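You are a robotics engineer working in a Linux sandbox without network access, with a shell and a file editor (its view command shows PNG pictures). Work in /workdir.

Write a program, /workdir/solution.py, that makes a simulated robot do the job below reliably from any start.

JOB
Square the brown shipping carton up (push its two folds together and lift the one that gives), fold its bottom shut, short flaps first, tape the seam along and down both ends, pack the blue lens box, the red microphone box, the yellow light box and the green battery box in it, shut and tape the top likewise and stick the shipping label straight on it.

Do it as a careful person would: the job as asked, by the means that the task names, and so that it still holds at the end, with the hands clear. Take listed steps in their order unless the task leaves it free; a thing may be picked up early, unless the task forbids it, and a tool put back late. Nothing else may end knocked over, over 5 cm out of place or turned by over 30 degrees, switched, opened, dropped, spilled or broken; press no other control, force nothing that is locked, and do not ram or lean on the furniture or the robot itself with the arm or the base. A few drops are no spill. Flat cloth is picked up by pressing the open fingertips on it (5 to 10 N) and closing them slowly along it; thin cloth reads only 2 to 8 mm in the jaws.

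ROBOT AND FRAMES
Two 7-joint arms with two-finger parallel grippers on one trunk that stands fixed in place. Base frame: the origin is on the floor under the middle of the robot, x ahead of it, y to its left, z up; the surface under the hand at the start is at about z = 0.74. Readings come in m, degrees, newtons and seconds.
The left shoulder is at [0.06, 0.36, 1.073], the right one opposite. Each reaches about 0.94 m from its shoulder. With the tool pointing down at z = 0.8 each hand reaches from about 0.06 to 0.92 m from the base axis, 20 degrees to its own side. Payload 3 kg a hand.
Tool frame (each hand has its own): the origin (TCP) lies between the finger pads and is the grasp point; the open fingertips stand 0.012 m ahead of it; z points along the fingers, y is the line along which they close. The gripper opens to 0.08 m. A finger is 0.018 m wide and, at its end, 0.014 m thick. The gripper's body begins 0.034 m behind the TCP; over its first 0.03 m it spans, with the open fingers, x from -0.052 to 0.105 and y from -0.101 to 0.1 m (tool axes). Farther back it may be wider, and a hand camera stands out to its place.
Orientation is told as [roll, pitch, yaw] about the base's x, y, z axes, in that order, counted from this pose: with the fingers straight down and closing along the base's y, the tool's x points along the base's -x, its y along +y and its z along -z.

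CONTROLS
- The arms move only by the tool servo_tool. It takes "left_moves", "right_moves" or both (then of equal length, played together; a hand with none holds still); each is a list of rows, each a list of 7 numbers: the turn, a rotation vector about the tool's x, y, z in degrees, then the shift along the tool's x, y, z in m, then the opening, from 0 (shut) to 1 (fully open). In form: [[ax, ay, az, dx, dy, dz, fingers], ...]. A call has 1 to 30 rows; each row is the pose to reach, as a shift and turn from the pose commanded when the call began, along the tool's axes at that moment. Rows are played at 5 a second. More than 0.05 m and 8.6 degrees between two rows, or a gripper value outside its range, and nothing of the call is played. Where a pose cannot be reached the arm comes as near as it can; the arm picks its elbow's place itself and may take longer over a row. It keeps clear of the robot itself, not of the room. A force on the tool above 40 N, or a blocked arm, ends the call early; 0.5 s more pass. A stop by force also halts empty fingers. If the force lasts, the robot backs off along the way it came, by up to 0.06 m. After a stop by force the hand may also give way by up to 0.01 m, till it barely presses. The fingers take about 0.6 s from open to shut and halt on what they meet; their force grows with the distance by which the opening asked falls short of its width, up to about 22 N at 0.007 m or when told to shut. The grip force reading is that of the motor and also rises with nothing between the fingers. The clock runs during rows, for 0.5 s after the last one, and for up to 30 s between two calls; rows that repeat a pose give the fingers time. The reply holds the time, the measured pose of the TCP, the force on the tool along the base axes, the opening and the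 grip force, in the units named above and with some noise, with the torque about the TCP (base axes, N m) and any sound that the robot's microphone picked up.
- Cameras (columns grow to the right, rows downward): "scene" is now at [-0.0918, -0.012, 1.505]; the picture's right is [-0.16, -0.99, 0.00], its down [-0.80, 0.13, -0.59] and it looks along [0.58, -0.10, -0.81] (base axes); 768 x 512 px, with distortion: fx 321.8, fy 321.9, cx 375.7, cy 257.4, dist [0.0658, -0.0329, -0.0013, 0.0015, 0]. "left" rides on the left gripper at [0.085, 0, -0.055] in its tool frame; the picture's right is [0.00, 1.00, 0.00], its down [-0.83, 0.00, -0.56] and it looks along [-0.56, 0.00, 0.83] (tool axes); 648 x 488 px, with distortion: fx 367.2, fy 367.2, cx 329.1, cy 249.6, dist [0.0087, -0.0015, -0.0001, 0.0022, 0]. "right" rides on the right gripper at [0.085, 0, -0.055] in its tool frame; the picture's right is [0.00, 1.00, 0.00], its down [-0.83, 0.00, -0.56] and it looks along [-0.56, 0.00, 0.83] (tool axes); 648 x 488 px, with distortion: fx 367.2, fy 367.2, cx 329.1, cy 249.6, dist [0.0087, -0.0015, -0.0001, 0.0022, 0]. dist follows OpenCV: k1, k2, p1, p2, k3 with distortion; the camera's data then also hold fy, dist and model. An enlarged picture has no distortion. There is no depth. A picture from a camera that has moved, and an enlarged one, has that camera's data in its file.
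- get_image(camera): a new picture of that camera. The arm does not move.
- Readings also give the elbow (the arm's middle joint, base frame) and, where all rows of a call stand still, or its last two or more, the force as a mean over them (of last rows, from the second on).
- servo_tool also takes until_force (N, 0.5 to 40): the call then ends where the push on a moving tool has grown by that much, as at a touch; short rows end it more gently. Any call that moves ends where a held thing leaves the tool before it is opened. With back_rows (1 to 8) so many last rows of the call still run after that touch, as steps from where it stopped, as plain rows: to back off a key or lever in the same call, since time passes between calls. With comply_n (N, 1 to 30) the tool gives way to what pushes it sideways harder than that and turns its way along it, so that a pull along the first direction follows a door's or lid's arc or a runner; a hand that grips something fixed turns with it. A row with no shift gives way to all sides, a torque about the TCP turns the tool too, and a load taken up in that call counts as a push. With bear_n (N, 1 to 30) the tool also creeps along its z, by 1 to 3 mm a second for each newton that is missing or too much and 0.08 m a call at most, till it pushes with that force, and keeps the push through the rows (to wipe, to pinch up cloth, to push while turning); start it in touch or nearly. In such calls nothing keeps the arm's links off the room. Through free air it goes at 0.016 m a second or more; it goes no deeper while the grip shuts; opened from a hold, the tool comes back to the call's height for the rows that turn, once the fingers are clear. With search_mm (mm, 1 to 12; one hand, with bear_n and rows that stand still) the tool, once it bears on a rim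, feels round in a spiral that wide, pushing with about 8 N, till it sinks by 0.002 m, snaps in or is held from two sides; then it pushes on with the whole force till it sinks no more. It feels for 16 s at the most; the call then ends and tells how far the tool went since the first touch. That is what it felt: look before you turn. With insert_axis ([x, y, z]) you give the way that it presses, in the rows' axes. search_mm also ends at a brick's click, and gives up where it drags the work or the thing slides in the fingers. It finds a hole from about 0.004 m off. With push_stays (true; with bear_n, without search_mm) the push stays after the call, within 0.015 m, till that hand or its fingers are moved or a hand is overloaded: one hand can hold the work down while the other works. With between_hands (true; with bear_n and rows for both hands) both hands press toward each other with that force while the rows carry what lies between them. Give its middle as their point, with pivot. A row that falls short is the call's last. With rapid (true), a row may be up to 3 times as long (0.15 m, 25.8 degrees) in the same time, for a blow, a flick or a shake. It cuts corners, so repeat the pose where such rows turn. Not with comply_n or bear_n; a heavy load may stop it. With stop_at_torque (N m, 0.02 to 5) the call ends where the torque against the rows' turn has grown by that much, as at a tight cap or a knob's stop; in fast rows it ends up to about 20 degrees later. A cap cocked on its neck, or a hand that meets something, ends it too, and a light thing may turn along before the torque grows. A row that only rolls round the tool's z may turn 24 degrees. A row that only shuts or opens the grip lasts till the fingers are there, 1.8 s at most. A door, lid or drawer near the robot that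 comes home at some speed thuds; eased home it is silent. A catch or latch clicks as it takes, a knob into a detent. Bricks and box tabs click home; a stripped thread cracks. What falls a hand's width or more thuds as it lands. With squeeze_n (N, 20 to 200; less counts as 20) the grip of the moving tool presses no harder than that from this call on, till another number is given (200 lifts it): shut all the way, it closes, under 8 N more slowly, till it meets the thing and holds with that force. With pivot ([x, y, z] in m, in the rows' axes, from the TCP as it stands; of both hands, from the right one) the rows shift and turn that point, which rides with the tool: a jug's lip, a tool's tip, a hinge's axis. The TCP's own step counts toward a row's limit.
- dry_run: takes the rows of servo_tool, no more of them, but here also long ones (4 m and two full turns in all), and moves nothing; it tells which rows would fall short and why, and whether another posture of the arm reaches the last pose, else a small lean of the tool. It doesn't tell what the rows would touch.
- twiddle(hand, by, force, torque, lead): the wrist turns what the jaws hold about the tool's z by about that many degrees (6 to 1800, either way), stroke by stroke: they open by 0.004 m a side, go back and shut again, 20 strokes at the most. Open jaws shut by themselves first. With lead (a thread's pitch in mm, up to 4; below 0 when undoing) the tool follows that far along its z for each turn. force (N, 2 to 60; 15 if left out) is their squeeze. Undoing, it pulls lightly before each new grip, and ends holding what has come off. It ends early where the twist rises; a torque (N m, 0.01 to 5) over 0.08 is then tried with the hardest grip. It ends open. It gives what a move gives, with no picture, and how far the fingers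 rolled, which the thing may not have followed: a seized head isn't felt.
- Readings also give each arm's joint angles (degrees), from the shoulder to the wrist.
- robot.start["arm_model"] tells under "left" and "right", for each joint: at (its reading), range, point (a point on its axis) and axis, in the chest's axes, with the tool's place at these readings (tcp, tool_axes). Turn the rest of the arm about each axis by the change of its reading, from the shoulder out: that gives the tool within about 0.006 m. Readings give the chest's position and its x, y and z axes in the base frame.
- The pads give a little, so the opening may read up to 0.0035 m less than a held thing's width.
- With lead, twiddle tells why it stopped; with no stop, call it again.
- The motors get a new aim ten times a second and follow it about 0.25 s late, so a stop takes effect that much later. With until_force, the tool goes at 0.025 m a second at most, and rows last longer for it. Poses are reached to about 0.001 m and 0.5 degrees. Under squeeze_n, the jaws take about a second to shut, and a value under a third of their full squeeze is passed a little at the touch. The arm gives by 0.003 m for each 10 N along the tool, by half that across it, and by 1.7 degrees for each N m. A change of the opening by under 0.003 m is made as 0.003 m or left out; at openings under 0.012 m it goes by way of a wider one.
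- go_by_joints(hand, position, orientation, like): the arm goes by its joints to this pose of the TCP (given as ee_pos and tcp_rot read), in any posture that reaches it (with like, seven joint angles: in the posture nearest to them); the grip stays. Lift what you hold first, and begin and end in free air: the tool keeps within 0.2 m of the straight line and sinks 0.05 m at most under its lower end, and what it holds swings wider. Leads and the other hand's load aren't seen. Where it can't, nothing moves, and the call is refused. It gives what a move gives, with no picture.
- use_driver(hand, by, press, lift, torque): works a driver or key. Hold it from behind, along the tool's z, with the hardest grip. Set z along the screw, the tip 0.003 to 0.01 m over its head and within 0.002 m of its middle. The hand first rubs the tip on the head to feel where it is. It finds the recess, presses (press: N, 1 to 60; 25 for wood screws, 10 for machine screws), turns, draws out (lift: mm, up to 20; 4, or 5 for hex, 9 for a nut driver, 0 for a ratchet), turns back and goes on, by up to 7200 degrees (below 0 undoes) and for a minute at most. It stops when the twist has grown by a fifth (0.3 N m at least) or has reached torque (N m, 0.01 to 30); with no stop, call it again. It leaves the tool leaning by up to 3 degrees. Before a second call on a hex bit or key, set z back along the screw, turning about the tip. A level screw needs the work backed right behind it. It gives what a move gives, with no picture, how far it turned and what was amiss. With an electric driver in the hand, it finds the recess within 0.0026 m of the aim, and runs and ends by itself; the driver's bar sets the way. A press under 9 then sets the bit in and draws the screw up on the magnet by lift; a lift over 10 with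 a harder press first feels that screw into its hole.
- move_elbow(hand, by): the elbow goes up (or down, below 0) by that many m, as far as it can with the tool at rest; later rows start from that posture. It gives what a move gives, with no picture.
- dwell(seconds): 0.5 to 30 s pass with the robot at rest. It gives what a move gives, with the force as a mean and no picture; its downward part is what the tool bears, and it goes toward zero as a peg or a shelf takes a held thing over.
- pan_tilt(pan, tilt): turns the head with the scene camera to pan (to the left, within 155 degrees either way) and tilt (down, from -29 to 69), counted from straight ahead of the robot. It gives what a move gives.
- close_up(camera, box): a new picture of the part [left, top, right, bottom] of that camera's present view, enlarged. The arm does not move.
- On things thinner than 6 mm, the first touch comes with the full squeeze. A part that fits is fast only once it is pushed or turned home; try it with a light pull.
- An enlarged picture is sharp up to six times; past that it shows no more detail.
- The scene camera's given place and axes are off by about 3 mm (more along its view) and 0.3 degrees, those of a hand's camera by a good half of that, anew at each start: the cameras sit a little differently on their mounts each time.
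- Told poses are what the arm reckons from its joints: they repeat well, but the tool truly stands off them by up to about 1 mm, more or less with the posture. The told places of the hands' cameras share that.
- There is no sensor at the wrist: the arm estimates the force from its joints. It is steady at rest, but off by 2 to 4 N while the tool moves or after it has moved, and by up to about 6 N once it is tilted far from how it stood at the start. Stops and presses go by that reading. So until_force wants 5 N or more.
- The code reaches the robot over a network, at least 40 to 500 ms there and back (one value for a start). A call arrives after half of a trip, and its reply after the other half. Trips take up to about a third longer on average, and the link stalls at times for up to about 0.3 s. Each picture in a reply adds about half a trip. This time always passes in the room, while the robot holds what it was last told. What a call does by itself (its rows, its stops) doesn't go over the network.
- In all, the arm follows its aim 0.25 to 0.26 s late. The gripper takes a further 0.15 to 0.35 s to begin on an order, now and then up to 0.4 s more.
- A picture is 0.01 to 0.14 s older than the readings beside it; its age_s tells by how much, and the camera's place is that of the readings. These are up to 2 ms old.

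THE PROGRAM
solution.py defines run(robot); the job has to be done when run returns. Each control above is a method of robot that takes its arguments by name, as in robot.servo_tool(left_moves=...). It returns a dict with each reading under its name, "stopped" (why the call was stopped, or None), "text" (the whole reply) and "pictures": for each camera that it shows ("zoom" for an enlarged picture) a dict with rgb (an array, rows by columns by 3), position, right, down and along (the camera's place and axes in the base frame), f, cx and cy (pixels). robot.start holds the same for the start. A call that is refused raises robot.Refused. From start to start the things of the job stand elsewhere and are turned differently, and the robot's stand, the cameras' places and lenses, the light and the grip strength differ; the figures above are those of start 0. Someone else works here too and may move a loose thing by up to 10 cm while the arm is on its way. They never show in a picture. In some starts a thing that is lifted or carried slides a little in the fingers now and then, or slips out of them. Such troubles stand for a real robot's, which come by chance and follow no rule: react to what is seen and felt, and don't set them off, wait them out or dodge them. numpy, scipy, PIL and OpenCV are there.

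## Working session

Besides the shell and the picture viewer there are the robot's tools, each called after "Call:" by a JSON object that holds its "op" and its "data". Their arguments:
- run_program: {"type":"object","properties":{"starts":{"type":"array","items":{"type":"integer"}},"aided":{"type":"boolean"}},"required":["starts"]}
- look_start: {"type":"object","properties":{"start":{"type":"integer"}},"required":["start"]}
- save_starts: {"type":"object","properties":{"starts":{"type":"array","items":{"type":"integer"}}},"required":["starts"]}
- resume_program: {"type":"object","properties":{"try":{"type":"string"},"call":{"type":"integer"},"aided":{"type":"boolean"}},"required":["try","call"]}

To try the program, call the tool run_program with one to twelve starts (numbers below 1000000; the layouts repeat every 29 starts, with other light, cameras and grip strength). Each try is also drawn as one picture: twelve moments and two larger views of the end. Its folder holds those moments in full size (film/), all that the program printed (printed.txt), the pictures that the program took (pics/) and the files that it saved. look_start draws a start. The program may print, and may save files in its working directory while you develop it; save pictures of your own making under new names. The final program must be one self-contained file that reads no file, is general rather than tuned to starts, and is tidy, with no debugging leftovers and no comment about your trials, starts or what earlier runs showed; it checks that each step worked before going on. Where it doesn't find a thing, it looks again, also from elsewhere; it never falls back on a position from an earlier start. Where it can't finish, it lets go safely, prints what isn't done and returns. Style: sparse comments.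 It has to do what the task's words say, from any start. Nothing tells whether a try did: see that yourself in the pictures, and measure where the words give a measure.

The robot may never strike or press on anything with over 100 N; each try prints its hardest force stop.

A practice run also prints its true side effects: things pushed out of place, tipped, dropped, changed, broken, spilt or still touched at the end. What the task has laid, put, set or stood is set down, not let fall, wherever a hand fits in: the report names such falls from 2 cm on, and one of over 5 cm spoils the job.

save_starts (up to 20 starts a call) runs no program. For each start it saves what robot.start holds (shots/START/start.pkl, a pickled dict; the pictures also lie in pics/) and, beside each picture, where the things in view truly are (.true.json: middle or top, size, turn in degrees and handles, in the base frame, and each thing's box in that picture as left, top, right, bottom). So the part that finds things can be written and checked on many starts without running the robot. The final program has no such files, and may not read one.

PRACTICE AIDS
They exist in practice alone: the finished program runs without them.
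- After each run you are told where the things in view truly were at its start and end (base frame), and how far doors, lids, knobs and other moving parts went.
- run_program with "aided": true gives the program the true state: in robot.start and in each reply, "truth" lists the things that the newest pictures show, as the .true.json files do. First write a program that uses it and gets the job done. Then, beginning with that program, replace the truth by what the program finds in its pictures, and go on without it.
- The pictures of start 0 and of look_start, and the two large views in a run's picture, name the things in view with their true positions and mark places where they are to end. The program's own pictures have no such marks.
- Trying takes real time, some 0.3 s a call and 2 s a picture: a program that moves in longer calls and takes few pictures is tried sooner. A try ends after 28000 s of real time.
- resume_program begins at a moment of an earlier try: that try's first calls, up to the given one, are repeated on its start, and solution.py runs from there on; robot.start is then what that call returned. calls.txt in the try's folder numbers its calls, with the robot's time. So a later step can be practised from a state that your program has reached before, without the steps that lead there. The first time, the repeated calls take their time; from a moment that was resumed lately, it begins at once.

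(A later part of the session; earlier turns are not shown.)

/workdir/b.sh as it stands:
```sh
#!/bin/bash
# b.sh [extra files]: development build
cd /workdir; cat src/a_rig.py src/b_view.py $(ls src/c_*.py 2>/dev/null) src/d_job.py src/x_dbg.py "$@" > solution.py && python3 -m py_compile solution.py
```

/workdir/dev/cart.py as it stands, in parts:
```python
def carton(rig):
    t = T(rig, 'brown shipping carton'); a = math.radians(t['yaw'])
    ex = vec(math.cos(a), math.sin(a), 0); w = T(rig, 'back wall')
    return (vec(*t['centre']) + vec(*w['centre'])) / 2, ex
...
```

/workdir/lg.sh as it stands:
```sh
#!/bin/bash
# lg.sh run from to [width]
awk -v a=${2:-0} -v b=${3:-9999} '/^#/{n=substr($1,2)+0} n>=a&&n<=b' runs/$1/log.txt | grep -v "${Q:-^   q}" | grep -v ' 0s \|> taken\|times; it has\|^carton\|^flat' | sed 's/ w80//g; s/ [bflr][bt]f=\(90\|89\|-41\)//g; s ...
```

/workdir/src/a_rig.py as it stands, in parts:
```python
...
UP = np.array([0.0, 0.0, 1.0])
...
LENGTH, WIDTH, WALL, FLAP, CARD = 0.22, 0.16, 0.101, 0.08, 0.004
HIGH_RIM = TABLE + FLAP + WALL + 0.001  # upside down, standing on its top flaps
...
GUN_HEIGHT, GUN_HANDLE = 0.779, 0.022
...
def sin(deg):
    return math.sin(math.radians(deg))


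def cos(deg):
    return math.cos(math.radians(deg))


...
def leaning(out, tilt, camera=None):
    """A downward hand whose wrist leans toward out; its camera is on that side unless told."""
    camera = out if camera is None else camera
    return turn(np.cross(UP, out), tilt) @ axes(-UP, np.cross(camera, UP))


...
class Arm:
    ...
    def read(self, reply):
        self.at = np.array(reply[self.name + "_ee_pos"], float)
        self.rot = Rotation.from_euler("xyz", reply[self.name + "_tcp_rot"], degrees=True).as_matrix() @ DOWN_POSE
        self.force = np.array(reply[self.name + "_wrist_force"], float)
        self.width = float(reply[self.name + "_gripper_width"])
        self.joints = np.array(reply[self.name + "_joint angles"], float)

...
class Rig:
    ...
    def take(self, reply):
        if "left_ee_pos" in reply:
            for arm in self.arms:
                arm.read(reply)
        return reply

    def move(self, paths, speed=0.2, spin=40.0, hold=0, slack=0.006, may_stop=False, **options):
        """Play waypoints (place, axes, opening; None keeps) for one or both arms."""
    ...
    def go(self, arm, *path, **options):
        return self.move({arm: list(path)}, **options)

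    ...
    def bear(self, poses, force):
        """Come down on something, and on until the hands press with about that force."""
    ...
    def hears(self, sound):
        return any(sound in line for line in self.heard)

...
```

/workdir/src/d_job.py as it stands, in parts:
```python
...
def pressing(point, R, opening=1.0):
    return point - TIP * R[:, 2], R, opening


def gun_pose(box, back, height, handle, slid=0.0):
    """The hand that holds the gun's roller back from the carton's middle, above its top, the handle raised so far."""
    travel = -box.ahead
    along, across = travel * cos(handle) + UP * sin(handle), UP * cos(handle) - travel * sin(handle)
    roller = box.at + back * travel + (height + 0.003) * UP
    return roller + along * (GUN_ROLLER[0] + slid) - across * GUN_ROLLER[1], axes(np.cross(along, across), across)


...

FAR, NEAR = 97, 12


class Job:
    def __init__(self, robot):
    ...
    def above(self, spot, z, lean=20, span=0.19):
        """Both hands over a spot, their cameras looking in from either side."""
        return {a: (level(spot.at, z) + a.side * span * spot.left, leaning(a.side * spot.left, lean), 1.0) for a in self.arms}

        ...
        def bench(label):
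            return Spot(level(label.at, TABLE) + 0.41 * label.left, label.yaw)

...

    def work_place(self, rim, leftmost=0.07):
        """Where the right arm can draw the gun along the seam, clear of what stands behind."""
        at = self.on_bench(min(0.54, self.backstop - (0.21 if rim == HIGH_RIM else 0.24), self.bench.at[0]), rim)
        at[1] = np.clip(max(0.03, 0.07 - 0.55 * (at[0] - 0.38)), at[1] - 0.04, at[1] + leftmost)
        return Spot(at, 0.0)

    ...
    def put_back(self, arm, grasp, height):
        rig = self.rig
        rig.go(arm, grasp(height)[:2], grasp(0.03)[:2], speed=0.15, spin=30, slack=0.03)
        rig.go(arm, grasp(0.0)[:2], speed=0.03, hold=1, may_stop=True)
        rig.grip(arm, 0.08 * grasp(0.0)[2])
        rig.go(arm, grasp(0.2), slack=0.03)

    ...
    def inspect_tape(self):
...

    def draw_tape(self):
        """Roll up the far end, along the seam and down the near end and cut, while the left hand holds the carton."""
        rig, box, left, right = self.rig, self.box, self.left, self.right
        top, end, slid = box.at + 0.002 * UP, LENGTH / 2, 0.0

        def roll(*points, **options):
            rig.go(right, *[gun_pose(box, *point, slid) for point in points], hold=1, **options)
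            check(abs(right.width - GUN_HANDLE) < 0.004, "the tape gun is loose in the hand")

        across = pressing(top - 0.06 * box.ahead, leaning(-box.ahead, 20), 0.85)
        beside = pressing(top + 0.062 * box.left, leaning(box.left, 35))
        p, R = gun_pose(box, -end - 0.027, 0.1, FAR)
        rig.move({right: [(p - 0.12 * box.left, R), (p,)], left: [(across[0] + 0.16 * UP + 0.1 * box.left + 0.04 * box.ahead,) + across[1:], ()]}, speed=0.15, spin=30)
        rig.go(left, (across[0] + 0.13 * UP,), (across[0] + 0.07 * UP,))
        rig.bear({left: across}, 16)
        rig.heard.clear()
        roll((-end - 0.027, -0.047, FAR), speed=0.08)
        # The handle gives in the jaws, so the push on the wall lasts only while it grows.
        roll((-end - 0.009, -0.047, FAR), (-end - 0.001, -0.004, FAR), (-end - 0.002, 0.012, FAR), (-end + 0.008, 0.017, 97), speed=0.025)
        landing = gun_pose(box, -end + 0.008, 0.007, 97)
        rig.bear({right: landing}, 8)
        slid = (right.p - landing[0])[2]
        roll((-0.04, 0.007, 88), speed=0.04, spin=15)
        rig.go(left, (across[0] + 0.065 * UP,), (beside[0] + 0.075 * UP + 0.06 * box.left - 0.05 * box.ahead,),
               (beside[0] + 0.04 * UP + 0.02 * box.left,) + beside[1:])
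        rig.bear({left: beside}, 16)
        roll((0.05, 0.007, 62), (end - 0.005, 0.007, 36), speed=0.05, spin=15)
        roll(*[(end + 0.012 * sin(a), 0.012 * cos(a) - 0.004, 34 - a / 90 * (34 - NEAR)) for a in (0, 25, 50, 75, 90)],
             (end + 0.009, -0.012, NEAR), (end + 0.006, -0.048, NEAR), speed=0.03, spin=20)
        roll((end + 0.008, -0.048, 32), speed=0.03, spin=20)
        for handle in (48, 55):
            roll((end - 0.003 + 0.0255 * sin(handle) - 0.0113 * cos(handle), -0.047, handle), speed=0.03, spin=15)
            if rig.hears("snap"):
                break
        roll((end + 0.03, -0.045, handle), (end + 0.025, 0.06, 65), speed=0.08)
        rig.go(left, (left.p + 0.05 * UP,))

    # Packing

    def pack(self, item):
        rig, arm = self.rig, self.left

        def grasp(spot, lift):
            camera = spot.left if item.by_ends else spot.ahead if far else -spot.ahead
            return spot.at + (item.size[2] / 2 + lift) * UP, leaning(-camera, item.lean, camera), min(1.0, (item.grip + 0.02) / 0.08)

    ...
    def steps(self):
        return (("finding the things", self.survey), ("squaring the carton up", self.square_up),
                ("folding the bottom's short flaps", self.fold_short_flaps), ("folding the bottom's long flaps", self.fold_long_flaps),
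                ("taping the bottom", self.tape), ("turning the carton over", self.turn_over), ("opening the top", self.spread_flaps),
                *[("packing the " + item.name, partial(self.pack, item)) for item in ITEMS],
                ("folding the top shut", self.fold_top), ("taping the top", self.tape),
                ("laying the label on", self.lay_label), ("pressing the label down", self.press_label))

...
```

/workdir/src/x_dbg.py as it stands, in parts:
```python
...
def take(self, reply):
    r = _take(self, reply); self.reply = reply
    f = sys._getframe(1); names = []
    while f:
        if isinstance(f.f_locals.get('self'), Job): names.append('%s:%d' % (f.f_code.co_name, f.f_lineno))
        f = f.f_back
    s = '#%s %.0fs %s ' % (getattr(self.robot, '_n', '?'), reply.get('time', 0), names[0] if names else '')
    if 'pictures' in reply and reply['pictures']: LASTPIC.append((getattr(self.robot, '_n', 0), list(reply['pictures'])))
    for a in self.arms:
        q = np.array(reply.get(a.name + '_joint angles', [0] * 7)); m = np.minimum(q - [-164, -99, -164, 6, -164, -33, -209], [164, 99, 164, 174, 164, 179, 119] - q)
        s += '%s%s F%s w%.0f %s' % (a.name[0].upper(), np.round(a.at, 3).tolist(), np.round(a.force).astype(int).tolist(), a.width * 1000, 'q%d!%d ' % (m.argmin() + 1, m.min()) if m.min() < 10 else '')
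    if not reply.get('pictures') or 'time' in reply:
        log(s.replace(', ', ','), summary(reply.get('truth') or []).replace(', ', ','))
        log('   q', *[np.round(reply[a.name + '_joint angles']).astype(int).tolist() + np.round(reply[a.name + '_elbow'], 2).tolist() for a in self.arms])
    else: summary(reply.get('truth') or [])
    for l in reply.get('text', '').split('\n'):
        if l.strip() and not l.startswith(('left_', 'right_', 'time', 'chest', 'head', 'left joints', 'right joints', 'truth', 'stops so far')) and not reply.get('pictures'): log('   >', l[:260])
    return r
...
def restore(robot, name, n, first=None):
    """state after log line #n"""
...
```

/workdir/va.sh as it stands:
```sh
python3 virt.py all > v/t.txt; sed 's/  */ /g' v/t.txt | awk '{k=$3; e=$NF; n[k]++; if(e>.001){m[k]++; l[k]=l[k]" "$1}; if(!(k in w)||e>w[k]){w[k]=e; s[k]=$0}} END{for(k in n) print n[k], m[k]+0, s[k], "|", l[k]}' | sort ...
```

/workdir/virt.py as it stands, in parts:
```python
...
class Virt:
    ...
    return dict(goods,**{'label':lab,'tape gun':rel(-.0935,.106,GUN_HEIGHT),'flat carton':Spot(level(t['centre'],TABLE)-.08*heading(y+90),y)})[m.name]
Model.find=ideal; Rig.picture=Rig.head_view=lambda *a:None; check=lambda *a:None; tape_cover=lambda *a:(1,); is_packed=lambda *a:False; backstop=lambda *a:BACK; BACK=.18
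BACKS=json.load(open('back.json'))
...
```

```bash
cd /workdir && time bash va.sh 2>&1 | grep -v "^[0-9]* 0 .* |$" | head -20;  bash -c "sed 's/  */ /g' v/t.txt | grep draw_tape | sort -k3,3 | awk '{k=\$3; if(!(k in s))print; s[k]=1}' | cut -c1-160"
```

```text
multiprocessing.pool.RemoteTraceback: 
"""
Traceback (most recent call last):
  File "/workdir/virt.py", line 91, in flagged
    return ['%d %.2f '%a+show(r).replace(', ',',') for r in simulate(*a) if min(w[0] for w in r['worst'].values())<MM or r['gap'][0]<GG or r['err']>.001 or r['jump']>35 or ' J' in r['at'] and float(r['at'].split()[-1])>.05]
                                                            ~~~~~~~~^^^^
  File "/workdir/virt.py", line 87, in simulate
    for name,step in job.steps(): step()
                                  ~~~~^^
  File "src/d_job.py", line 109, in survey
    self.rig.calibrate()
    ~~~~~~~~~~~~~~~~~~^^
  File "src/a_rig.py", line 313, in calibrate
    self.mounts = {arm.name: mount_error(self.picture(arm.name)) for arm in self.arms}
                             ~~~~~~~~~~~^^^^^^^^^^^^^^^^^^^^^^^^
real	0m0.541s
user	0m0.775s
sys	0m0.059s
```

```bash
cd /workdir && sed -i 's/Rig.picture=Rig.head_view=/Rig.calibrate=Rig.picture=Rig.head_view=/' virt.py && time bash va.sh 2>&1 | head -20; python3 virt.py 3 | grep draw_tape | sed 's/  */ /g; s/L\[[^]]*\]//' | cut -c1-150 | tail -18
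```

```text
3 0 0 -0.01 draw_tape:433 L[68,7,-41,144,73,37,-125] R[13,15,9,128,107,75,33] m L10/q4 R999/q0 gap 0.028 hand-hand jump 35 err 0.0002 | 
3 0 6 -0.01 draw_tape:436 L[-33,37,61,140,8,7,-80] R[16,-12,21,171,126,82,-36] m L999/q0 R2/q4 gap 0.128 fore2-hand jump 2 err 0.0002 | 
21 1 18 -0.01 draw_tape:437 L[10,4,21,154,84,29,-137] R[19,29,41,165,148,87,-98] m L999/q0 R1/q5 gap 0.161 wrist-hand jump 78 err 0.0031 |  18
6 0 6 -0.01 draw_tape:439 L[30,9,0,132,60,35,-110] R[100,-34,-68,169,116,51,-52] m L999/q0 R2/q4 gap 0.172 hand-hand jump 2 err 0.0002 | 
2 0 20 -0.01 draw_tape:444 L[-32,39,59,138,3,8,-75] R[160,39,-130,168,126,95,22] m L999/q0 R2/q4 gap 0.138 fore2-hand jump 7 err 0.0001 | 
2 0 20 -0.01 fold_top:294 L[57,26,-6,122,-8,27,59] R[5,43,22,91,-2,76,-154] m L48/q4 R55/q7 gap 0.019 j7-fore2 jump 2 err 0.0002 | 
4 0 3 -0.01 fold_top:295 L[48,7,-1,124,-2,48,48] R[7,41,27,74,-6,88,-147] m L48/q4 R49/q2 gap 0.020 j7-fore2 jump 5 err 0.0000 | 
2 0 6 -0.01 open_up:198 L[35,-2,2,157,23,21,-78] R[-37,-22,61,167,59,34,-116] m L17/q4 R4/q4 gap 0.198 fore2-fore2 jump 42 err 0.0001 | 
2 0 1 -0.01 pack:465 L[-38,-42,32,167,31,56,-128] R[22,-31,-11,152,17,56,-88] m L2/q4 R999/q0 gap 0.447 fore2-fore2 jump 10 err 0.0001 | 
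1 0 14 -0.01 pick:359 L[-19,13,26,169,30,-1,-120] R[14,-20,-11,142,19,58,-97] m L2/q4 R999/q0 gap 0.507 fore2-fore2 jump 2 err 0.0000 | 
1 0 14 -0.01 pick:364 L[-20,3,27,171,31,7,-119] R[14,-20,-11,142,19,58,-97] m L2/q4 R999/q0 gap 0.509 fore2-fore2 jump 3 err 0.0000 | 
5 1 18 -0.01 put_back:368 L[17,-32,-5,146,19,63,-86] R[163,-27,-148,133,149,-28,-138] m L999/q0 R1/q1 gap 0.234 fore2-cam jump 30 err 0.1879 |  18
1 0 18 -0.01 put_back:369 L[17,-32,-5,146,19,63,-86] R[163,-32,-146,134,137,-26,-126] m L999/q0 R1/q1 gap 0.450 hand-wrist jump 2 err 0.0000 | 
1 0 18 -0.01 put_back:370 L[17,-32,-5,146,19,63,-86] R[163,-32,-146,134,137,-26,-126] m L999/q0 R1/q1 gap 0.450 hand-wrist jump 0 err 0.0000 | 
7 1 18 -0.01 put_back:371 L[17,-32,-5,146,19,63,-86] R[109,0,-99,138,163,-32,-167] m L999/q0 R1/q1 gap 0.443 hand-wrist jump 22 err 0.0741 |  18
1 0 8 -0.01 put_in:482 Jl 0.051 L[3,4,35,129,2,44,-54] R[11,-20,-3,142,23,57,-95] m L999/q0 R999/q0 gap 0.171 fore2-fore2 jump 0 err 0.0000 | 
23 1 18 -0.01 seek:65 L[17,-32,-5,146,19,63,-86] R[96,-23,-55,132,163,-32,-208] m L28/q4 R1/q5 gap 0.291 fore2-wrist jump 26 err 0.1279 |  18
3 0 1 -0.01 seek:67 L[-36,-2,33,171,29,12,-126] R[22,-31,-11,152,17,56,-88] m L2/q4 R999/q0 gap 0.482 fore2-fore2 jump 11 err 0.0002 | 
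5 0 18 -0.01 stand_up:217 L[28,37,-32,108,75,123,-60] R[54,-21,-54,173,109,67,-78] m L53/q2 R1/q4 gap 0.420 hand-hand jump 75 err 0.0002 | 
1 0 0 -0.01 take_label:492 L[7,-23,-11,145,18,61,-102] R[-14,-29,25,171,-81,41,7] m L999/q0 R2/q4 gap 0.143 fore2-j7 jump 12 err 0.0001 | 
draw_tape:423  R[1,37,22,85,89,68,65] m L31/q4 R999/q0 gap 0.134 hand-hand jump 9 err 0.0000
draw_tape:424  R[1,37,22,85,89,68,65] m L29/q7 R999/q0 gap 0.172 j7-hand jump 3 err 0.0000
draw_tape:424  R[1,37,22,85,89,68,65] m L27/q7 R999/q0 gap 0.189 j7-hand jump 0 err 0.0000
draw_tape:426  R[2,50,20,84,89,68,53] m L999/q0 R49/q2 gap 0.150 j7-hand jump 1 err 0.0002
draw_tape:428  R[0,38,22,94,92,68,54] m L999/q0 R49/q2 gap 0.132 j7-hand jump 1 err 0.0000
draw_tape:430  R[0,38,22,94,92,68,54] m L999/q0 R60/q2 gap 0.133 j7-hand jump 0 err 0.0000
draw_tape:430  R[0,39,22,94,92,68,53] m L999/q0 R59/q2 gap 0.130 j7-hand jump 0 err 0.0000
draw_tape:432  R[-2,26,25,114,99,68,36] m L999/q0 R60/q4 gap 0.051 j7-hand jump 1 err 0.0001
draw_tape:433  R[-2,26,25,114,99,68,36] m L20/q4 R999/q0 gap 0.028 hand-hand jump 27 err 0.0001
draw_tape:435  R[-2,26,25,114,99,68,36] m L36/q4 R999/q0 gap 0.134 fore2-hand jump 2 err 0.0000
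draw_tape:435  R[-2,26,25,114,99,68,36] m L38/q4 R999/q0 gap 0.131 fore2-hand jump 0 err 0.0000
draw_tape:436  R[-2,6,30,142,113,73,2] m L999/q0 R31/q4 gap 0.115 fore2-hand jump 2 err 0.0002
draw_tape:436  R[3,-3,36,161,127,78,-36] m L999/q0 R13/q4 gap 0.112 fore2-hand jump 2 err 0.0002
draw_tape:437  R[6,25,31,158,126,80,-86] m L999/q0 R9/q4 gap 0.141 fore2-hand jump 2 err 0.0001
draw_tape:439  R[2,13,36,159,126,78,-54] m L999/q0 R14/q4 gap 0.166 wrist-hand jump 2 err 0.0001
draw_tape:441  R[0,7,36,157,123,77,-30] m L999/q0 R14/q4 gap 0.137 fore2-hand jump 2 err 0.0000
draw_tape:444  R[1,-17,34,156,122,76,12] m L999/q0 R14/q4 gap 0.116 fore2-hand jump 5 err 0.0000
draw_tape:445  R[1,-17,34,156,122,76,12] m L37/q4 R999/q0 gap 0.115 fore2-hand jump 4 err 0.0000
real	0m41.039s
user	1m13.497s
sys	0m0.134s
```

```bash
cd /workdir && cat > w3.py <<'E'
import sys
sys.argv=['x','none']
src=open('virt.py').read().split("if __name__=='__main__'")[0]; exec(src)
def one(i):
    global LAY,BACK; LAY,BACK=i,BACKS[str(i)]-.005; v=Virt(i); job=Job(v); out=[]
    for name,step in job.steps():
        n=len(v.rec); step()
        if 'taping' in name:
            R=[r for r in v.rec[n:] if 'draw_tape' in r['at']]
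            out.append('x%.2f y%.3f(%+.2f) m%2d/q%d j%2d e%.3f'%(*job.box.at[:2],job.box.at[1]-job.bench.at[1],*min(r['worst']['right'] for r in R),max(r['jump'] for r in R if r['worst']['right'][0]<900),max(r['err'] for r in R)))
        if name=='taping the top': break
    return '%2d '%i+' | '.join(out)
from multiprocessing import Pool
with Pool(2) as P: print('\n'.join(sorted(P.map(one,range(29)),key=lambda l:l[3:])))
E
python3 w3.py
```

```text
18 x0.43 y0.042(+0.05) m 1/q4 j 7 e0.000 | x0.40 y0.058(+0.07) m 1/q5 j78 e0.003
 1 x0.46 y0.073(-0.04) m 5/q4 j 5 e0.000 | x0.43 y0.073(-0.04) m 4/q5 j 5 e0.000
26 x0.48 y0.030(+0.07) m 1/q4 j 6 e0.000 | x0.45 y0.033(+0.07) m 1/q4 j13 e0.001
19 x0.48 y0.030(-0.03) m 1/q4 j 5 e0.000 | x0.45 y0.030(-0.03) m 1/q4 j11 e0.000
 7 x0.48 y0.073(-0.04) m 7/q4 j 5 e0.000 | x0.45 y0.073(-0.04) m 7/q4 j 5 e0.000
28 x0.49 y0.030(+0.02) m 1/q4 j 5 e0.000 | x0.46 y0.030(+0.02) m 1/q4 j 6 e0.000
 0 x0.50 y0.017(+0.07) m 1/q4 j 6 e0.000 | x0.47 y0.018(+0.07) m 1/q1 j17 e0.000
 4 x0.50 y0.030(+0.03) m 2/q4 j 5 e0.000 | x0.48 y0.030(+0.03) m 3/q4 j 6 e0.000
14 x0.50 y0.030(-0.03) m 1/q4 j 5 e0.000 | x0.49 y0.030(-0.03) m 4/q4 j 6 e0.000
10 x0.51 y0.018(+0.07) m 1/q4 j 5 e0.000 | x0.50 y0.018(+0.07) m 3/q4 j 6 e0.000
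15 x0.51 y0.030(+0.03) m 2/q4 j 5 e0.000 | x0.48 y0.030(+0.03) m 3/q4 j 6 e0.000
27 x0.51 y0.030(+0.03) m 2/q4 j 5 e0.000 | x0.48 y0.030(+0.03) m 3/q4 j 6 e0.000
 8 x0.51 y0.067(-0.04) m 8/q4 j 5 e0.000 | x0.48 y0.067(-0.04) m 9/q4 j 6 e0.000
 6 x0.52 y-0.019(+0.07) m 1/q4 j12 e0.000 | x0.50 y-0.017(+0.07) m 1/q4 j21 e0.000
 9 x0.53 y0.030(+0.03) m 4/q4 j 6 e0.000 | x0.50 y0.030(+0.03) m 5/q4 j 6 e0.000
12 x0.53 y0.030(-0.03) m 4/q4 j 6 e0.000 | x0.50 y0.030(-0.03) m 5/q4 j 6 e0.000
23 x0.54 y-0.017(+0.07) m 1/q4 j 8 e0.000 | x0.51 y-0.017(+0.07) m 1/q4 j11 e0.000
20 x0.54 y-0.026(+0.07) m 1/q4 j 9 e0.000 | x0.51 y-0.025(+0.07) m 1/q4 j24 e0.000
 3 x0.54 y0.027(+0.07) m 5/q4 j 6 e0.000 | x0.54 y0.027(+0.07) m 9/q4 j 7 e0.000
16 x0.54 y0.028(+0.08) m 5/q4 j 6 e0.000 | x0.53 y0.029(+0.08) m 9/q4 j 7 e0.000
 2 x0.54 y0.030(+0.02) m 5/q4 j 6 e0.000 | x0.54 y0.030(+0.02) m10/q4 j 7 e0.000
25 x0.54 y0.030(+0.02) m 5/q4 j 6 e0.000 | x0.54 y0.030(+0.02) m10/q4 j 7 e0.000
21 x0.54 y0.030(+0.03) m 5/q4 j 6 e0.000 | x0.54 y0.030(+0.03) m10/q4 j 7 e0.000
13 x0.54 y0.030(+0.04) m 5/q4 j 6 e0.000 | x0.54 y0.030(+0.04) m10/q4 j 7 e0.000
 5 x0.54 y0.030(+0.07) m 5/q4 j 6 e0.000 | x0.54 y0.030(+0.07) m10/q4 j 7 e0.000
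17 x0.54 y0.030(-0.01) m 5/q4 j 6 e0.000 | x0.53 y0.030(-0.01) m 8/q4 j 7 e0.000
11 x0.54 y0.030(-0.01) m 6/q4 j 6 e0.000 | x0.53 y0.030(-0.01) m 9/q4 j 7 e0.000
22 x0.54 y0.030(-0.01) m 6/q4 j 6 e0.000 | x0.54 y0.030(-0.01) m10/q4 j 7 e0.000
24 x0.54 y0.030(-0.03) m 5/q4 j 6 e0.000 | x0.54 y0.030(-0.03) m10/q4 j 7 e0.000
```

```bash
cd /workdir && python3 - <<'E'
def sub(f,a,b):
    s=open(f).read(); assert s.count(a)==1,(f,a,s.count(a)); open(f,'w').write(s.replace(a,b))
D='src/d_job.py'
sub(D,"leftmost=0.07","leftmost=0.11")
sub(D,"min(0.54, self.backstop - (0.21 if rim == HIGH_RIM else 0.24), self.bench.at[0])","min(0.55, self.backstop - (0.19 if rim == HIGH_RIM else 0.225), self.bench.at[0] - 0.01)")
sub(D,"max(0.03, 0.07 - 0.55 * (at[0] - 0.38))","0.04 + 0.4 * (0.55 - at[0])")
E
python3 w3.py
```

```text
18 x0.45 y0.080(+0.09) m 4/q5 j 5 e0.000 | x0.42 y0.094(+0.10) m 1/q5 j 5 e0.000
 1 x0.48 y0.073(-0.04) m 6/q4 j 5 e0.000 | x0.44 y0.082(-0.03) m 7/q5 j 5 e0.000
 4 x0.49 y0.062(+0.06) m 6/q4 j 5 e0.000 | x0.49 y0.063(+0.06) m 9/q4 j 6 e0.000
14 x0.49 y0.064(+0.00) m 6/q4 j 5 e0.000 | x0.49 y0.063(+0.00) m 9/q4 j 6 e0.000
 0 x0.50 y0.057(+0.11) m 5/q4 j 5 e0.000 | x0.48 y0.058(+0.11) m 7/q4 j 6 e0.000
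10 x0.50 y0.058(+0.11) m 6/q4 j 5 e0.000 | x0.50 y0.058(+0.11) m 9/q4 j 6 e0.000
19 x0.50 y0.059(-0.00) m 6/q4 j 5 e0.000 | x0.47 y0.073(+0.01) m 8/q4 j 5 e0.000
28 x0.50 y0.061(+0.05) m 6/q4 j 5 e0.000 | x0.48 y0.070(+0.06) m 8/q4 j 6 e0.000
26 x0.50 y0.061(+0.10) m 6/q4 j 5 e0.000 | x0.46 y0.074(+0.11) m 8/q4 j 5 e0.000
 7 x0.50 y0.073(-0.04) m 8/q4 j 5 e0.000 | x0.47 y0.073(-0.04) m 8/q4 j 5 e0.000
 6 x0.51 y0.022(+0.11) m 1/q4 j 6 e0.000 | x0.51 y0.022(+0.11) m 5/q4 j 7 e0.000
 8 x0.51 y0.067(-0.04) m 8/q4 j 5 e0.000 | x0.50 y0.067(-0.04) m10/q4 j 6 e0.000
20 x0.53 y0.014(+0.11) m 2/q4 j 6 e0.000 | x0.52 y0.014(+0.11) m 6/q4 j 7 e0.000
15 x0.53 y0.048(+0.05) m 6/q4 j 6 e0.000 | x0.50 y0.062(+0.06) m 9/q4 j 6 e0.000
27 x0.53 y0.049(+0.05) m 7/q4 j 6 e0.000 | x0.49 y0.063(+0.07) m 9/q4 j 6 e0.000
23 x0.55 y0.023(+0.11) m 5/q4 j 6 e0.000 | x0.53 y0.023(+0.11) m 7/q4 j 7 e0.000
 2 x0.55 y0.040(+0.03) m 8/q4 j 6 e0.000 | x0.55 y0.040(+0.03) m12/q4 j 7 e0.000
25 x0.55 y0.040(+0.03) m 8/q4 j 6 e0.000 | x0.55 y0.040(+0.03) m12/q4 j 7 e0.000
 9 x0.55 y0.040(+0.04) m 8/q4 j 6 e0.000 | x0.52 y0.053(+0.05) m10/q4 j 6 e0.000
21 x0.55 y0.040(+0.04) m 8/q4 j 6 e0.000 | x0.55 y0.040(+0.04) m12/q4 j 7 e0.000
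13 x0.55 y0.040(+0.05) m 8/q4 j 6 e0.000 | x0.55 y0.040(+0.05) m12/q4 j 7 e0.000
 3 x0.55 y0.040(+0.08) m 8/q4 j 6 e0.000 | x0.55 y0.040(+0.08) m12/q4 j 7 e0.000
 5 x0.55 y0.040(+0.08) m 8/q4 j 6 e0.000 | x0.55 y0.040(+0.08) m12/q4 j 7 e0.000
16 x0.55 y0.040(+0.09) m 8/q4 j 6 e0.000 | x0.55 y0.041(+0.09) m12/q4 j 7 e0.000
17 x0.55 y0.040(-0.00) m 8/q4 j 6 e0.000 | x0.54 y0.041(+0.00) m11/q4 j 7 e0.000
22 x0.55 y0.040(-0.00) m 8/q4 j 6 e0.000 | x0.55 y0.040(-0.00) m12/q4 j 7 e0.000
24 x0.55 y0.040(-0.02) m 8/q4 j 6 e0.000 | x0.55 y0.040(-0.02) m12/q4 j 7 e0.000
12 x0.55 y0.041(-0.02) m 8/q4 j 6 e0.000 | x0.51 y0.055(-0.01) m10/q4 j 6 e0.000
11 x0.55 y0.042(+0.00) m 8/q4 j 6 e0.000 | x0.55 y0.040(+0.00) m12/q4 j 7 e0.000
```

```bash
cd /workdir && cat > dev/f11.py <<'E'
def run(robot):
    global check, FAR, NEAR
    job = restore(robot, '050_start90', 75); rig, box, right = job.rig, job.box, job.right
    rig.take(robot.get_image(camera='scene'))
    FAR, NEAR = VARIANT
    job.draw_tape()
    rig.go(job.left, job.above(box, box.at[2] + 0.19)[job.left]); rig.go(right, gun_pose(box, 0, 0.09, 90))
    job.put_back(right, lambda lift: (job.gun.at + lift * UP, leaning(-job.gun.ahead, 0), 0.6), 0.33)
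    check = lambda *a: None
    job.inspect_tape()
    robot.pan_tilt(pan=150, tilt=-25); robot.get_image(camera='scene')
VARIANT = 97, 12
E
./b.sh dev/f11.py; cat > tl.sh <<'E'
#!/bin/bash
# tl.sh run : compact tape log
./lg.sh $1 0 999 400 | awk '/draw_tape/{p=1} /put_back/{p=0} p||/TAPE|FAILED/' | sed 's/^#[0-9]* [0-9]*s draw_tape:[0-9]*\([0-9][0-9]\) L\[[^]]*\] F\[[^]]*\]\( w..\)\? R\[[^]]*\]/\1/; s/\(w2[0-9]\).*/\1/; s/ w22//; s/   > heard: /</' | grep -v "^#" | awk '{k=$2; if(k!=o||$1~/^</||$1~/TAPE/)printf "%s ", $0; o=k} END{print ""}' | sed 's/   */ /g'
E
chmod +x tl.sh
```

```text
(no output)
```

Call:
{"op": "resume_program", "data": {"try": "050_start90", "call": 74, "aided": true}}

```text
start 90: the program ran to its end; ended at 235 s after 43 calls; force stops 0; side effects: none; picture: runs/054_start90/film.png
truly, at the start (base frame, m): brown shipping carton middle [0.591, 0.013, 0.742], turned -89.0 degrees; blue lens box middle [0.676, 0.331, 0.766], turned -86.0 degrees; brown shipping carton inside top [0.547, 0.012, 0.823], turned -89.0 degrees; red microphone box middle [0.649, 0.243, 0.76], turned -2.0 degrees; yellow light box middle [0.543, 0.334, 0.759], turned 3.0 degrees; green battery box middle [0.525, 0.244, 0.758], turned -5.0 degrees; shipping label middle [0.662, -0.453, 0.825], turned -90.0 degrees; brown shipping carton back wall middle [0.593, -0.147, 0.751], turned to 178.0 degrees (shut 90.0, open 0.0); shallow goods tray middle [0.597, 0.29, 0.747], turned -90.0 degrees; brown shipping carton back top flap middle [0.684, -0.146, 0.751], turned to 0.0 degrees (shut 90.0, open 0.0); brown shipping carton back bottom flap middle [0.502, -0.148, 0.751], turned to 0.0 degrees (shut 90.0, open 0.0); red tape gun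 middle [0.602, -0.328, 0.779], turned 0.0 degrees; brown shipping carton left wall middle [0.591, 0.043, 0.748], turned to 2.0 degrees (shut 90.0, open 0.0); brown shipping carton front top flap middle [0.683, 0.014, 0.742], turned to 0.0 degrees (shut 90.0, open 0.0); brown shipping carton front bottom flap middle [0.5, 0.012, 0.742], turned to 0.0 degrees (shut 90.0, open 0.0); brown shipping carton left top flap middle [0.678, 0.044, 0.748], turned to 0.0 degrees (shut 90.0, open 0.0)
truly, at the end (base frame, m): brown shipping carton middle [0.544, 0.112, 0.871], turned -179.0 degrees; blue lens box middle [0.676, 0.331, 0.766], turned -86.0 degrees; brown shipping carton inside top [0.545, 0.031, 0.916], turned -179.0 degrees; red microphone box middle [0.649, 0.243, 0.76], turned -2.0 degrees; yellow light box middle [0.543, 0.334, 0.759], turned 3.0 degrees; green battery box middle [0.525, 0.244, 0.758], turned -5.0 degrees; brown shipping carton front bottom flap middle [0.545, 0.072, 0.922], turned to 90.4 degrees (shut 90.0, open 0.0); brown shipping carton back bottom flap middle [0.539, -0.011, 0.922], turned to 90.2 degrees (shut 90.0, open 0.0); brown shipping carton back wall middle [0.539, -0.051, 0.871], turned to 92.4 degrees (shut 90.0, open 0.0); brown shipping carton left bottom flap middle [0.613, 0.033, 0.916], turned to 93.6 degrees (shut 90.0, open 0.0); brown shipping carton right bottom flap middle [0.471, 0.028, 0.917], turned to 92.2 degrees (shut 90.0, open 0.0); brown shipping carton left wall middle [0.654, 0.031, 0.871], turned to 87.6 degrees (shut 90.0, open 0.0); brown shipping carton right wall middle [0.43, 0.029, 0.871], turned to 87.6 degrees (shut 90.0, open 0.0); brown shipping carton back top flap middle [0.539, -0.051,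 0.78], turned to 0.5 degrees (shut 90.0, open 0.0); shallow goods tray middle [0.597, 0.29, 0.747], turned -90.0 degrees; red tape gun middle [0.603, -0.328, 0.779], turned -1.0 degrees
truly, parts that move: brown shipping carton back wall turns from 90 (shut) to 0 (open) degrees: 178 at the start, 45 to 178 on the way, 92.4 at the end; brown shipping carton back top flap turns from 90 (shut) to 0 (open) degrees: 0 at the start, 0 to 1 on the way, 0.5 at the end; brown shipping carton back bottom flap turns from 90 (shut) to 0 (open) degrees: 0 at the start, 0 to 90.4 on the way, 90.2 at the end; brown shipping carton left wall turns from 90 (shut) to 0 (open) degrees: 2 at the start, 2 to 135 on the way, 87.6 at the end; brown shipping carton front top flap turns from 90 (shut) to 0 (open) degrees: 0 at the start, 0 to 1.1 on the way, 1.1 at the end; brown shipping carton front bottom flap turns from 90 (shut) to 0 (open) degrees: 0 at the start, 0 to 90.4 on the way, 90.4 at the end; brown shipping carton left top flap turns from 90 (shut) to 0 (open) degrees: 0 at the start, 0 to 0.1 on the way, 0.1 at the end; brown shipping carton left bottom flap turns from 90 (shut) to 0 (open) degrees: 0 at the start, 0 to 172 on the way, 93.6 at the end
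```

```bash
cd /workdir && ./tl.sh 054_start90; ./lg.sh 054_start90 0 99 | grep -o "gun\[.*t90" | tr '\n' ' '
```

```text
08 F[1,2,-6] 09 F[1,3,-4] 10 F[2,1,-4] 10 F[2,1,-5] 12 F[2,2,-4] 14 F[4,3,-4] <rip, rip 16 F[4,3,-4] 16 F[1,1,1] <rip 16 F[1,1,2] 18 F[2,3,6] <rip, rip 19 F[3,3,6] 21 F[4,3,6] 21 F[4,3,5] 22 F[2,2,3] w23 <rip, rip, rip 22 F[-1,2,0] <rip, rip 23 F[-5,2,-4] <rip, rip 25 F[1,3,-5] w23 27 F[1,2,-4] w23 27 F[1,3,-7] w23 <snap 30 F[2,5,-6] 31 F[2,3,-5] TAPE [1. 1.] TAPE [1. 1.] 
gun[.743,.026,1.014] y175 t90 gun[.708,.026,1.069] y176 t90 gun[.624,.027,1.078] y8 t90 gun[.624,.027,1.078] y13 t90 gun[.478,.029,1.083] y-1 t90 gun[.35,.03,1.056] y-1 t90 gun[.294,.03,.95] y-2 t90 
```

```bash
cd /workdir && sed -i 's/^VARIANT = .*/VARIANT = 105, 21/' dev/f11.py && sed -i "s/a.width \* 1000, 'q/a.width * 1000, ('g%.0f ' % reply.get(a.name + '_gripper_force', 0) if 'pick' in s else '') + ('q/; s/if m.min() < 10 else '')/if m.min() < 10 else ''))/" src/x_dbg.py && ./b.sh dev/f11.py
```

```text
(no output)
```

Call:
{"op": "resume_program", "data": {"try": "050_start90", "call": 74, "aided": true}}

```text
start 90: the program ran to its end; ended at 230 s after 40 calls; force stops 0; side effects: none; picture: runs/055_start90/film.png
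truly, at the start (base frame, m): brown shipping carton middle [0.591, 0.013, 0.742], turned -89.0 degrees; blue lens box middle [0.676, 0.331, 0.766], turned -86.0 degrees; brown shipping carton inside top [0.547, 0.012, 0.823], turned -89.0 degrees; red microphone box middle [0.649, 0.243, 0.76], turned -2.0 degrees; yellow light box middle [0.543, 0.334, 0.759], turned 3.0 degrees; green battery box middle [0.525, 0.244, 0.758], turned -5.0 degrees; shipping label middle [0.662, -0.453, 0.825], turned -90.0 degrees; brown shipping carton back wall middle [0.593, -0.147, 0.751], turned to 178.0 degrees (shut 90.0, open 0.0); shallow goods tray middle [0.597, 0.29, 0.747], turned -90.0 degrees; brown shipping carton back top flap middle [0.684, -0.146, 0.751], turned to 0.0 degrees (shut 90.0, open 0.0); brown shipping carton back bottom flap middle [0.502, -0.148, 0.751], turned to 0.0 degrees (shut 90.0, open 0.0); red tape gun middle [0.602, -0.328, 0.779], turned 0.0 degrees; brown shipping carton left wall middle [0.591, 0.043, 0.748], turned to 2.0 degrees (shut 90.0, open 0.0); brown shipping carton front top flap middle [0.683, 0.014, 0.742], turned to 0.0 degrees (shut 90.0, open 0.0); brown shipping carton front bottom flap middle [0.5, 0.012, 0.742], turned to 0.0 degrees (shut 90.0, open 0.0); brown shipping carton left top flap middle [0.678, 0.044, 0.748], turned to 0.0 degrees (shut 90.0, open 0.0)
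truly, at the end (base frame, m): brown shipping carton middle [0.544, 0.112, 0.871], turned -180.0 degrees; blue lens box middle [0.676, 0.331, 0.766], turned -86.0 degrees; brown shipping carton inside top [0.545, 0.03, 0.916], turned -180.0 degrees; red microphone box middle [0.649, 0.243, 0.76], turned -2.0 degrees; yellow light box middle [0.543, 0.334, 0.759], turned 3.0 degrees; green battery box middle [0.525, 0.244, 0.758], turned -5.0 degrees; brown shipping carton front bottom flap middle [0.544, 0.072, 0.922], turned to 90.4 degrees (shut 90.0, open 0.0); brown shipping carton back bottom flap middle [0.538, -0.011, 0.922], turned to 90.3 degrees (shut 90.0, open 0.0); brown shipping carton back wall middle [0.539, -0.051, 0.871], turned to 92.4 degrees (shut 90.0, open 0.0); brown shipping carton left bottom flap middle [0.613, 0.032, 0.916], turned to 93.6 degrees (shut 90.0, open 0.0); brown shipping carton right bottom flap middle [0.47, 0.028, 0.917], turned to 92.2 degrees (shut 90.0, open 0.0); brown shipping carton left wall middle [0.653, 0.031, 0.871], turned to 87.6 degrees (shut 90.0, open 0.0); brown shipping carton right wall middle [0.43, 0.03, 0.871], turned to 87.6 degrees (shut 90.0, open 0.0); brown shipping carton back top flap middle [0.539, -0.051, 0.78], turned to 0.3 degrees (shut 90.0, open 0.0); shallow goods tray middle [0.597, 0.29, 0.747], turned -90.0 degrees; red tape gun middle [0.604, -0.328, 0.779], turned -1.0 degrees
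truly, parts that move: brown shipping carton back wall turns from 90 (shut) to 0 (open) degrees: 178 at the start, 92.4 to 178 on the way, 92.4 at the end; brown shipping carton back top flap turns from 90 (shut) to 0 (open) degrees: 0 at the start, 0 to 0.4 on the way, 0.3 at the end; brown shipping carton back bottom flap turns from 90 (shut) to 0 (open) degrees: 0 at the start, 0 to 90.4 on the way, 90.3 at the end; brown shipping carton left wall turns from 90 (shut) to 0 (open) degrees: 2 at the start, 2 to 87.6 on the way, 87.6 at the end; brown shipping carton front top flap turns from 90 (shut) to 0 (open) degrees: 0 at the start, 0 to 1.2 on the way, 1.2 at the end; brown shipping carton front bottom flap turns from 90 (shut) to 0 (open) degrees: 0 at the start, 0 to 90.4 on the way, 90.4 at the end; brown shipping carton left top flap turns from 90 (shut) to 0 (open) degrees: 0 at the start, 0 to 0.1 on the way, 0.1 at the end; brown shipping carton left bottom flap turns from 90 (shut) to 0 (open) degrees: 93.7 at the start, 93.6 to 93.7 on the way, 93.6 at the end
```

```bash
cd /workdir && ./tl.sh 055_start90
```

```text
08 F[2,2,-5] 09 F[0,4,-4] 10 F[1,4,-4] 10 F[1,3,-5] 10 F[2,4,-5] 12 F[1,3,-5] 14 F[0,2,-6] <rip, rip 16 F[0,1,-6] 16 F[3,2,2] <rip 18 F[4,2,4] <rip, rip 19 F[2,2,2] 21 F[2,2,3] 21 F[3,3,3] 22 F[2,3,1] w23 <rip, rip 22 F[0,5,0] <rip, rip 23 F[-3,0,-4] <rip, rip 25 F[1,4,-6] 27 F[0,4,-6] <snap 30 F[2,2,-7] 31 F[2,2,-6] TAPE [1. 1.] TAPE [1. 1.] 
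```

```bash
cd /workdir && python3 - <<'E'
D='src/d_job.py'
s=open(D).read()
s=s.replace("FAR, NEAR = 97, 12\n\n\n","")
i=s.index("    def draw_tape(self):"); j=s.index("    # Packing")
s=s[:i]+'''    def draw_tape(self):
        """Roll up the far end, along the seam and down the near end and cut, while the left hand holds the carton."""
        rig, box, left, right = self.rig, self.box, self.left, self.right
        top, end, slid = box.at + 0.002 * UP, LENGTH / 2, 0.0

        def roll(*points, **options):
            rig.go(right, *[gun_pose(box, *point, slid) for point in points], hold=1, **options)
            check(abs(right.width - GUN_HANDLE) < 0.005, "the tape gun is loose in the hand")

        across = pressing(top - 0.06 * box.ahead, leaning(-box.ahead, 20), 0.85)
        beside = pressing(top + 0.062 * box.left, leaning(box.left, 35))
        p, R = gun_pose(box, -end - 0.027, 0.1, 97)
        rig.move({right: [(p - 0.12 * box.left, R), (p,)],
                  left: [(across[0] + 0.16 * UP + 0.1 * box.left + 0.04 * box.ahead,) + across[1:], ()]}, speed=0.15, spin=30)
        rig.go(left, (across[0] + 0.13 * UP,), (across[0] + 0.07 * UP,))
        rig.bear({left: across}, 16)
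        roll((-end - 0.027, -0.047, 97), speed=0.08)
        # The handle gives in the jaws, so the roller presses on the wall only while the push grows.
        roll((-end - 0.009, -0.047, 97), (-end - 0.001, -0.004, 97), (-end - 0.002, 0.012, 97), (-end + 0.008, 0.017, 97), speed=0.025)
        landing = gun_pose(box, -end + 0.008, 0.007, 97)
        rig.bear({right: landing}, 8)
        slid = (right.p - landing[0])[2]
        roll((-0.04, 0.007, 88), speed=0.04, spin=15)
        rig.go(left, (across[0] + 0.065 * UP,), (beside[0] + 0.075 * UP + 0.06 * box.left - 0.05 * box.ahead,),
               (beside[0] + 0.04 * UP + 0.02 * box.left,) + beside[1:])
        rig.bear({left: beside}, 16)
        roll((0.05, 0.007, 62), (end - 0.005, 0.007, 36), speed=0.05, spin=15)
        roll(*[(end + 0.012 * sin(a), 0.012 * cos(a) - 0.004, 34 - a / 4.5) for a in (0, 25, 50, 75, 90)],
             (end + 0.009, -0.012, 14), (end + 0.006, -0.048, 14), (end + 0.008, -0.048, 30), speed=0.03, spin=20)
        rig.heard.clear()
        for handle in (48, 55, 61):
            roll((end - 0.003 + 0.0255 * sin(handle) - 0.0113 * cos(handle), -0.047, handle), speed=0.03, spin=15)
            if rig.hears("snap"):
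                break
        roll((end + 0.03, -0.045, handle), (end + 0.025, 0.06, 65), speed=0.08)
        rig.go(left, (left.p + 0.05 * UP,))

'''+s[j:]
open(D,'w').write(s)
E
bash va.sh | awk '$2>0' ; ./b.sh
```

```text
3 3 22 -0.01 fold_top:287 L[9,-21,19,147,11,49,-25] R[27,69,11,20,0,107,-147] m L999/q0 R14/q4 gap 0.131 j7-fore2 jump 28 err 0.0072 |  11 22 24
2 2 24 -0.01 fold_top:289 L[42,5,0,141,0,34,42] R[26,68,11,35,0,95,-148] m L32/q4 R15/q4 gap 0.053 j7-fore2 jump 7 err 0.0045 |  22 24
```

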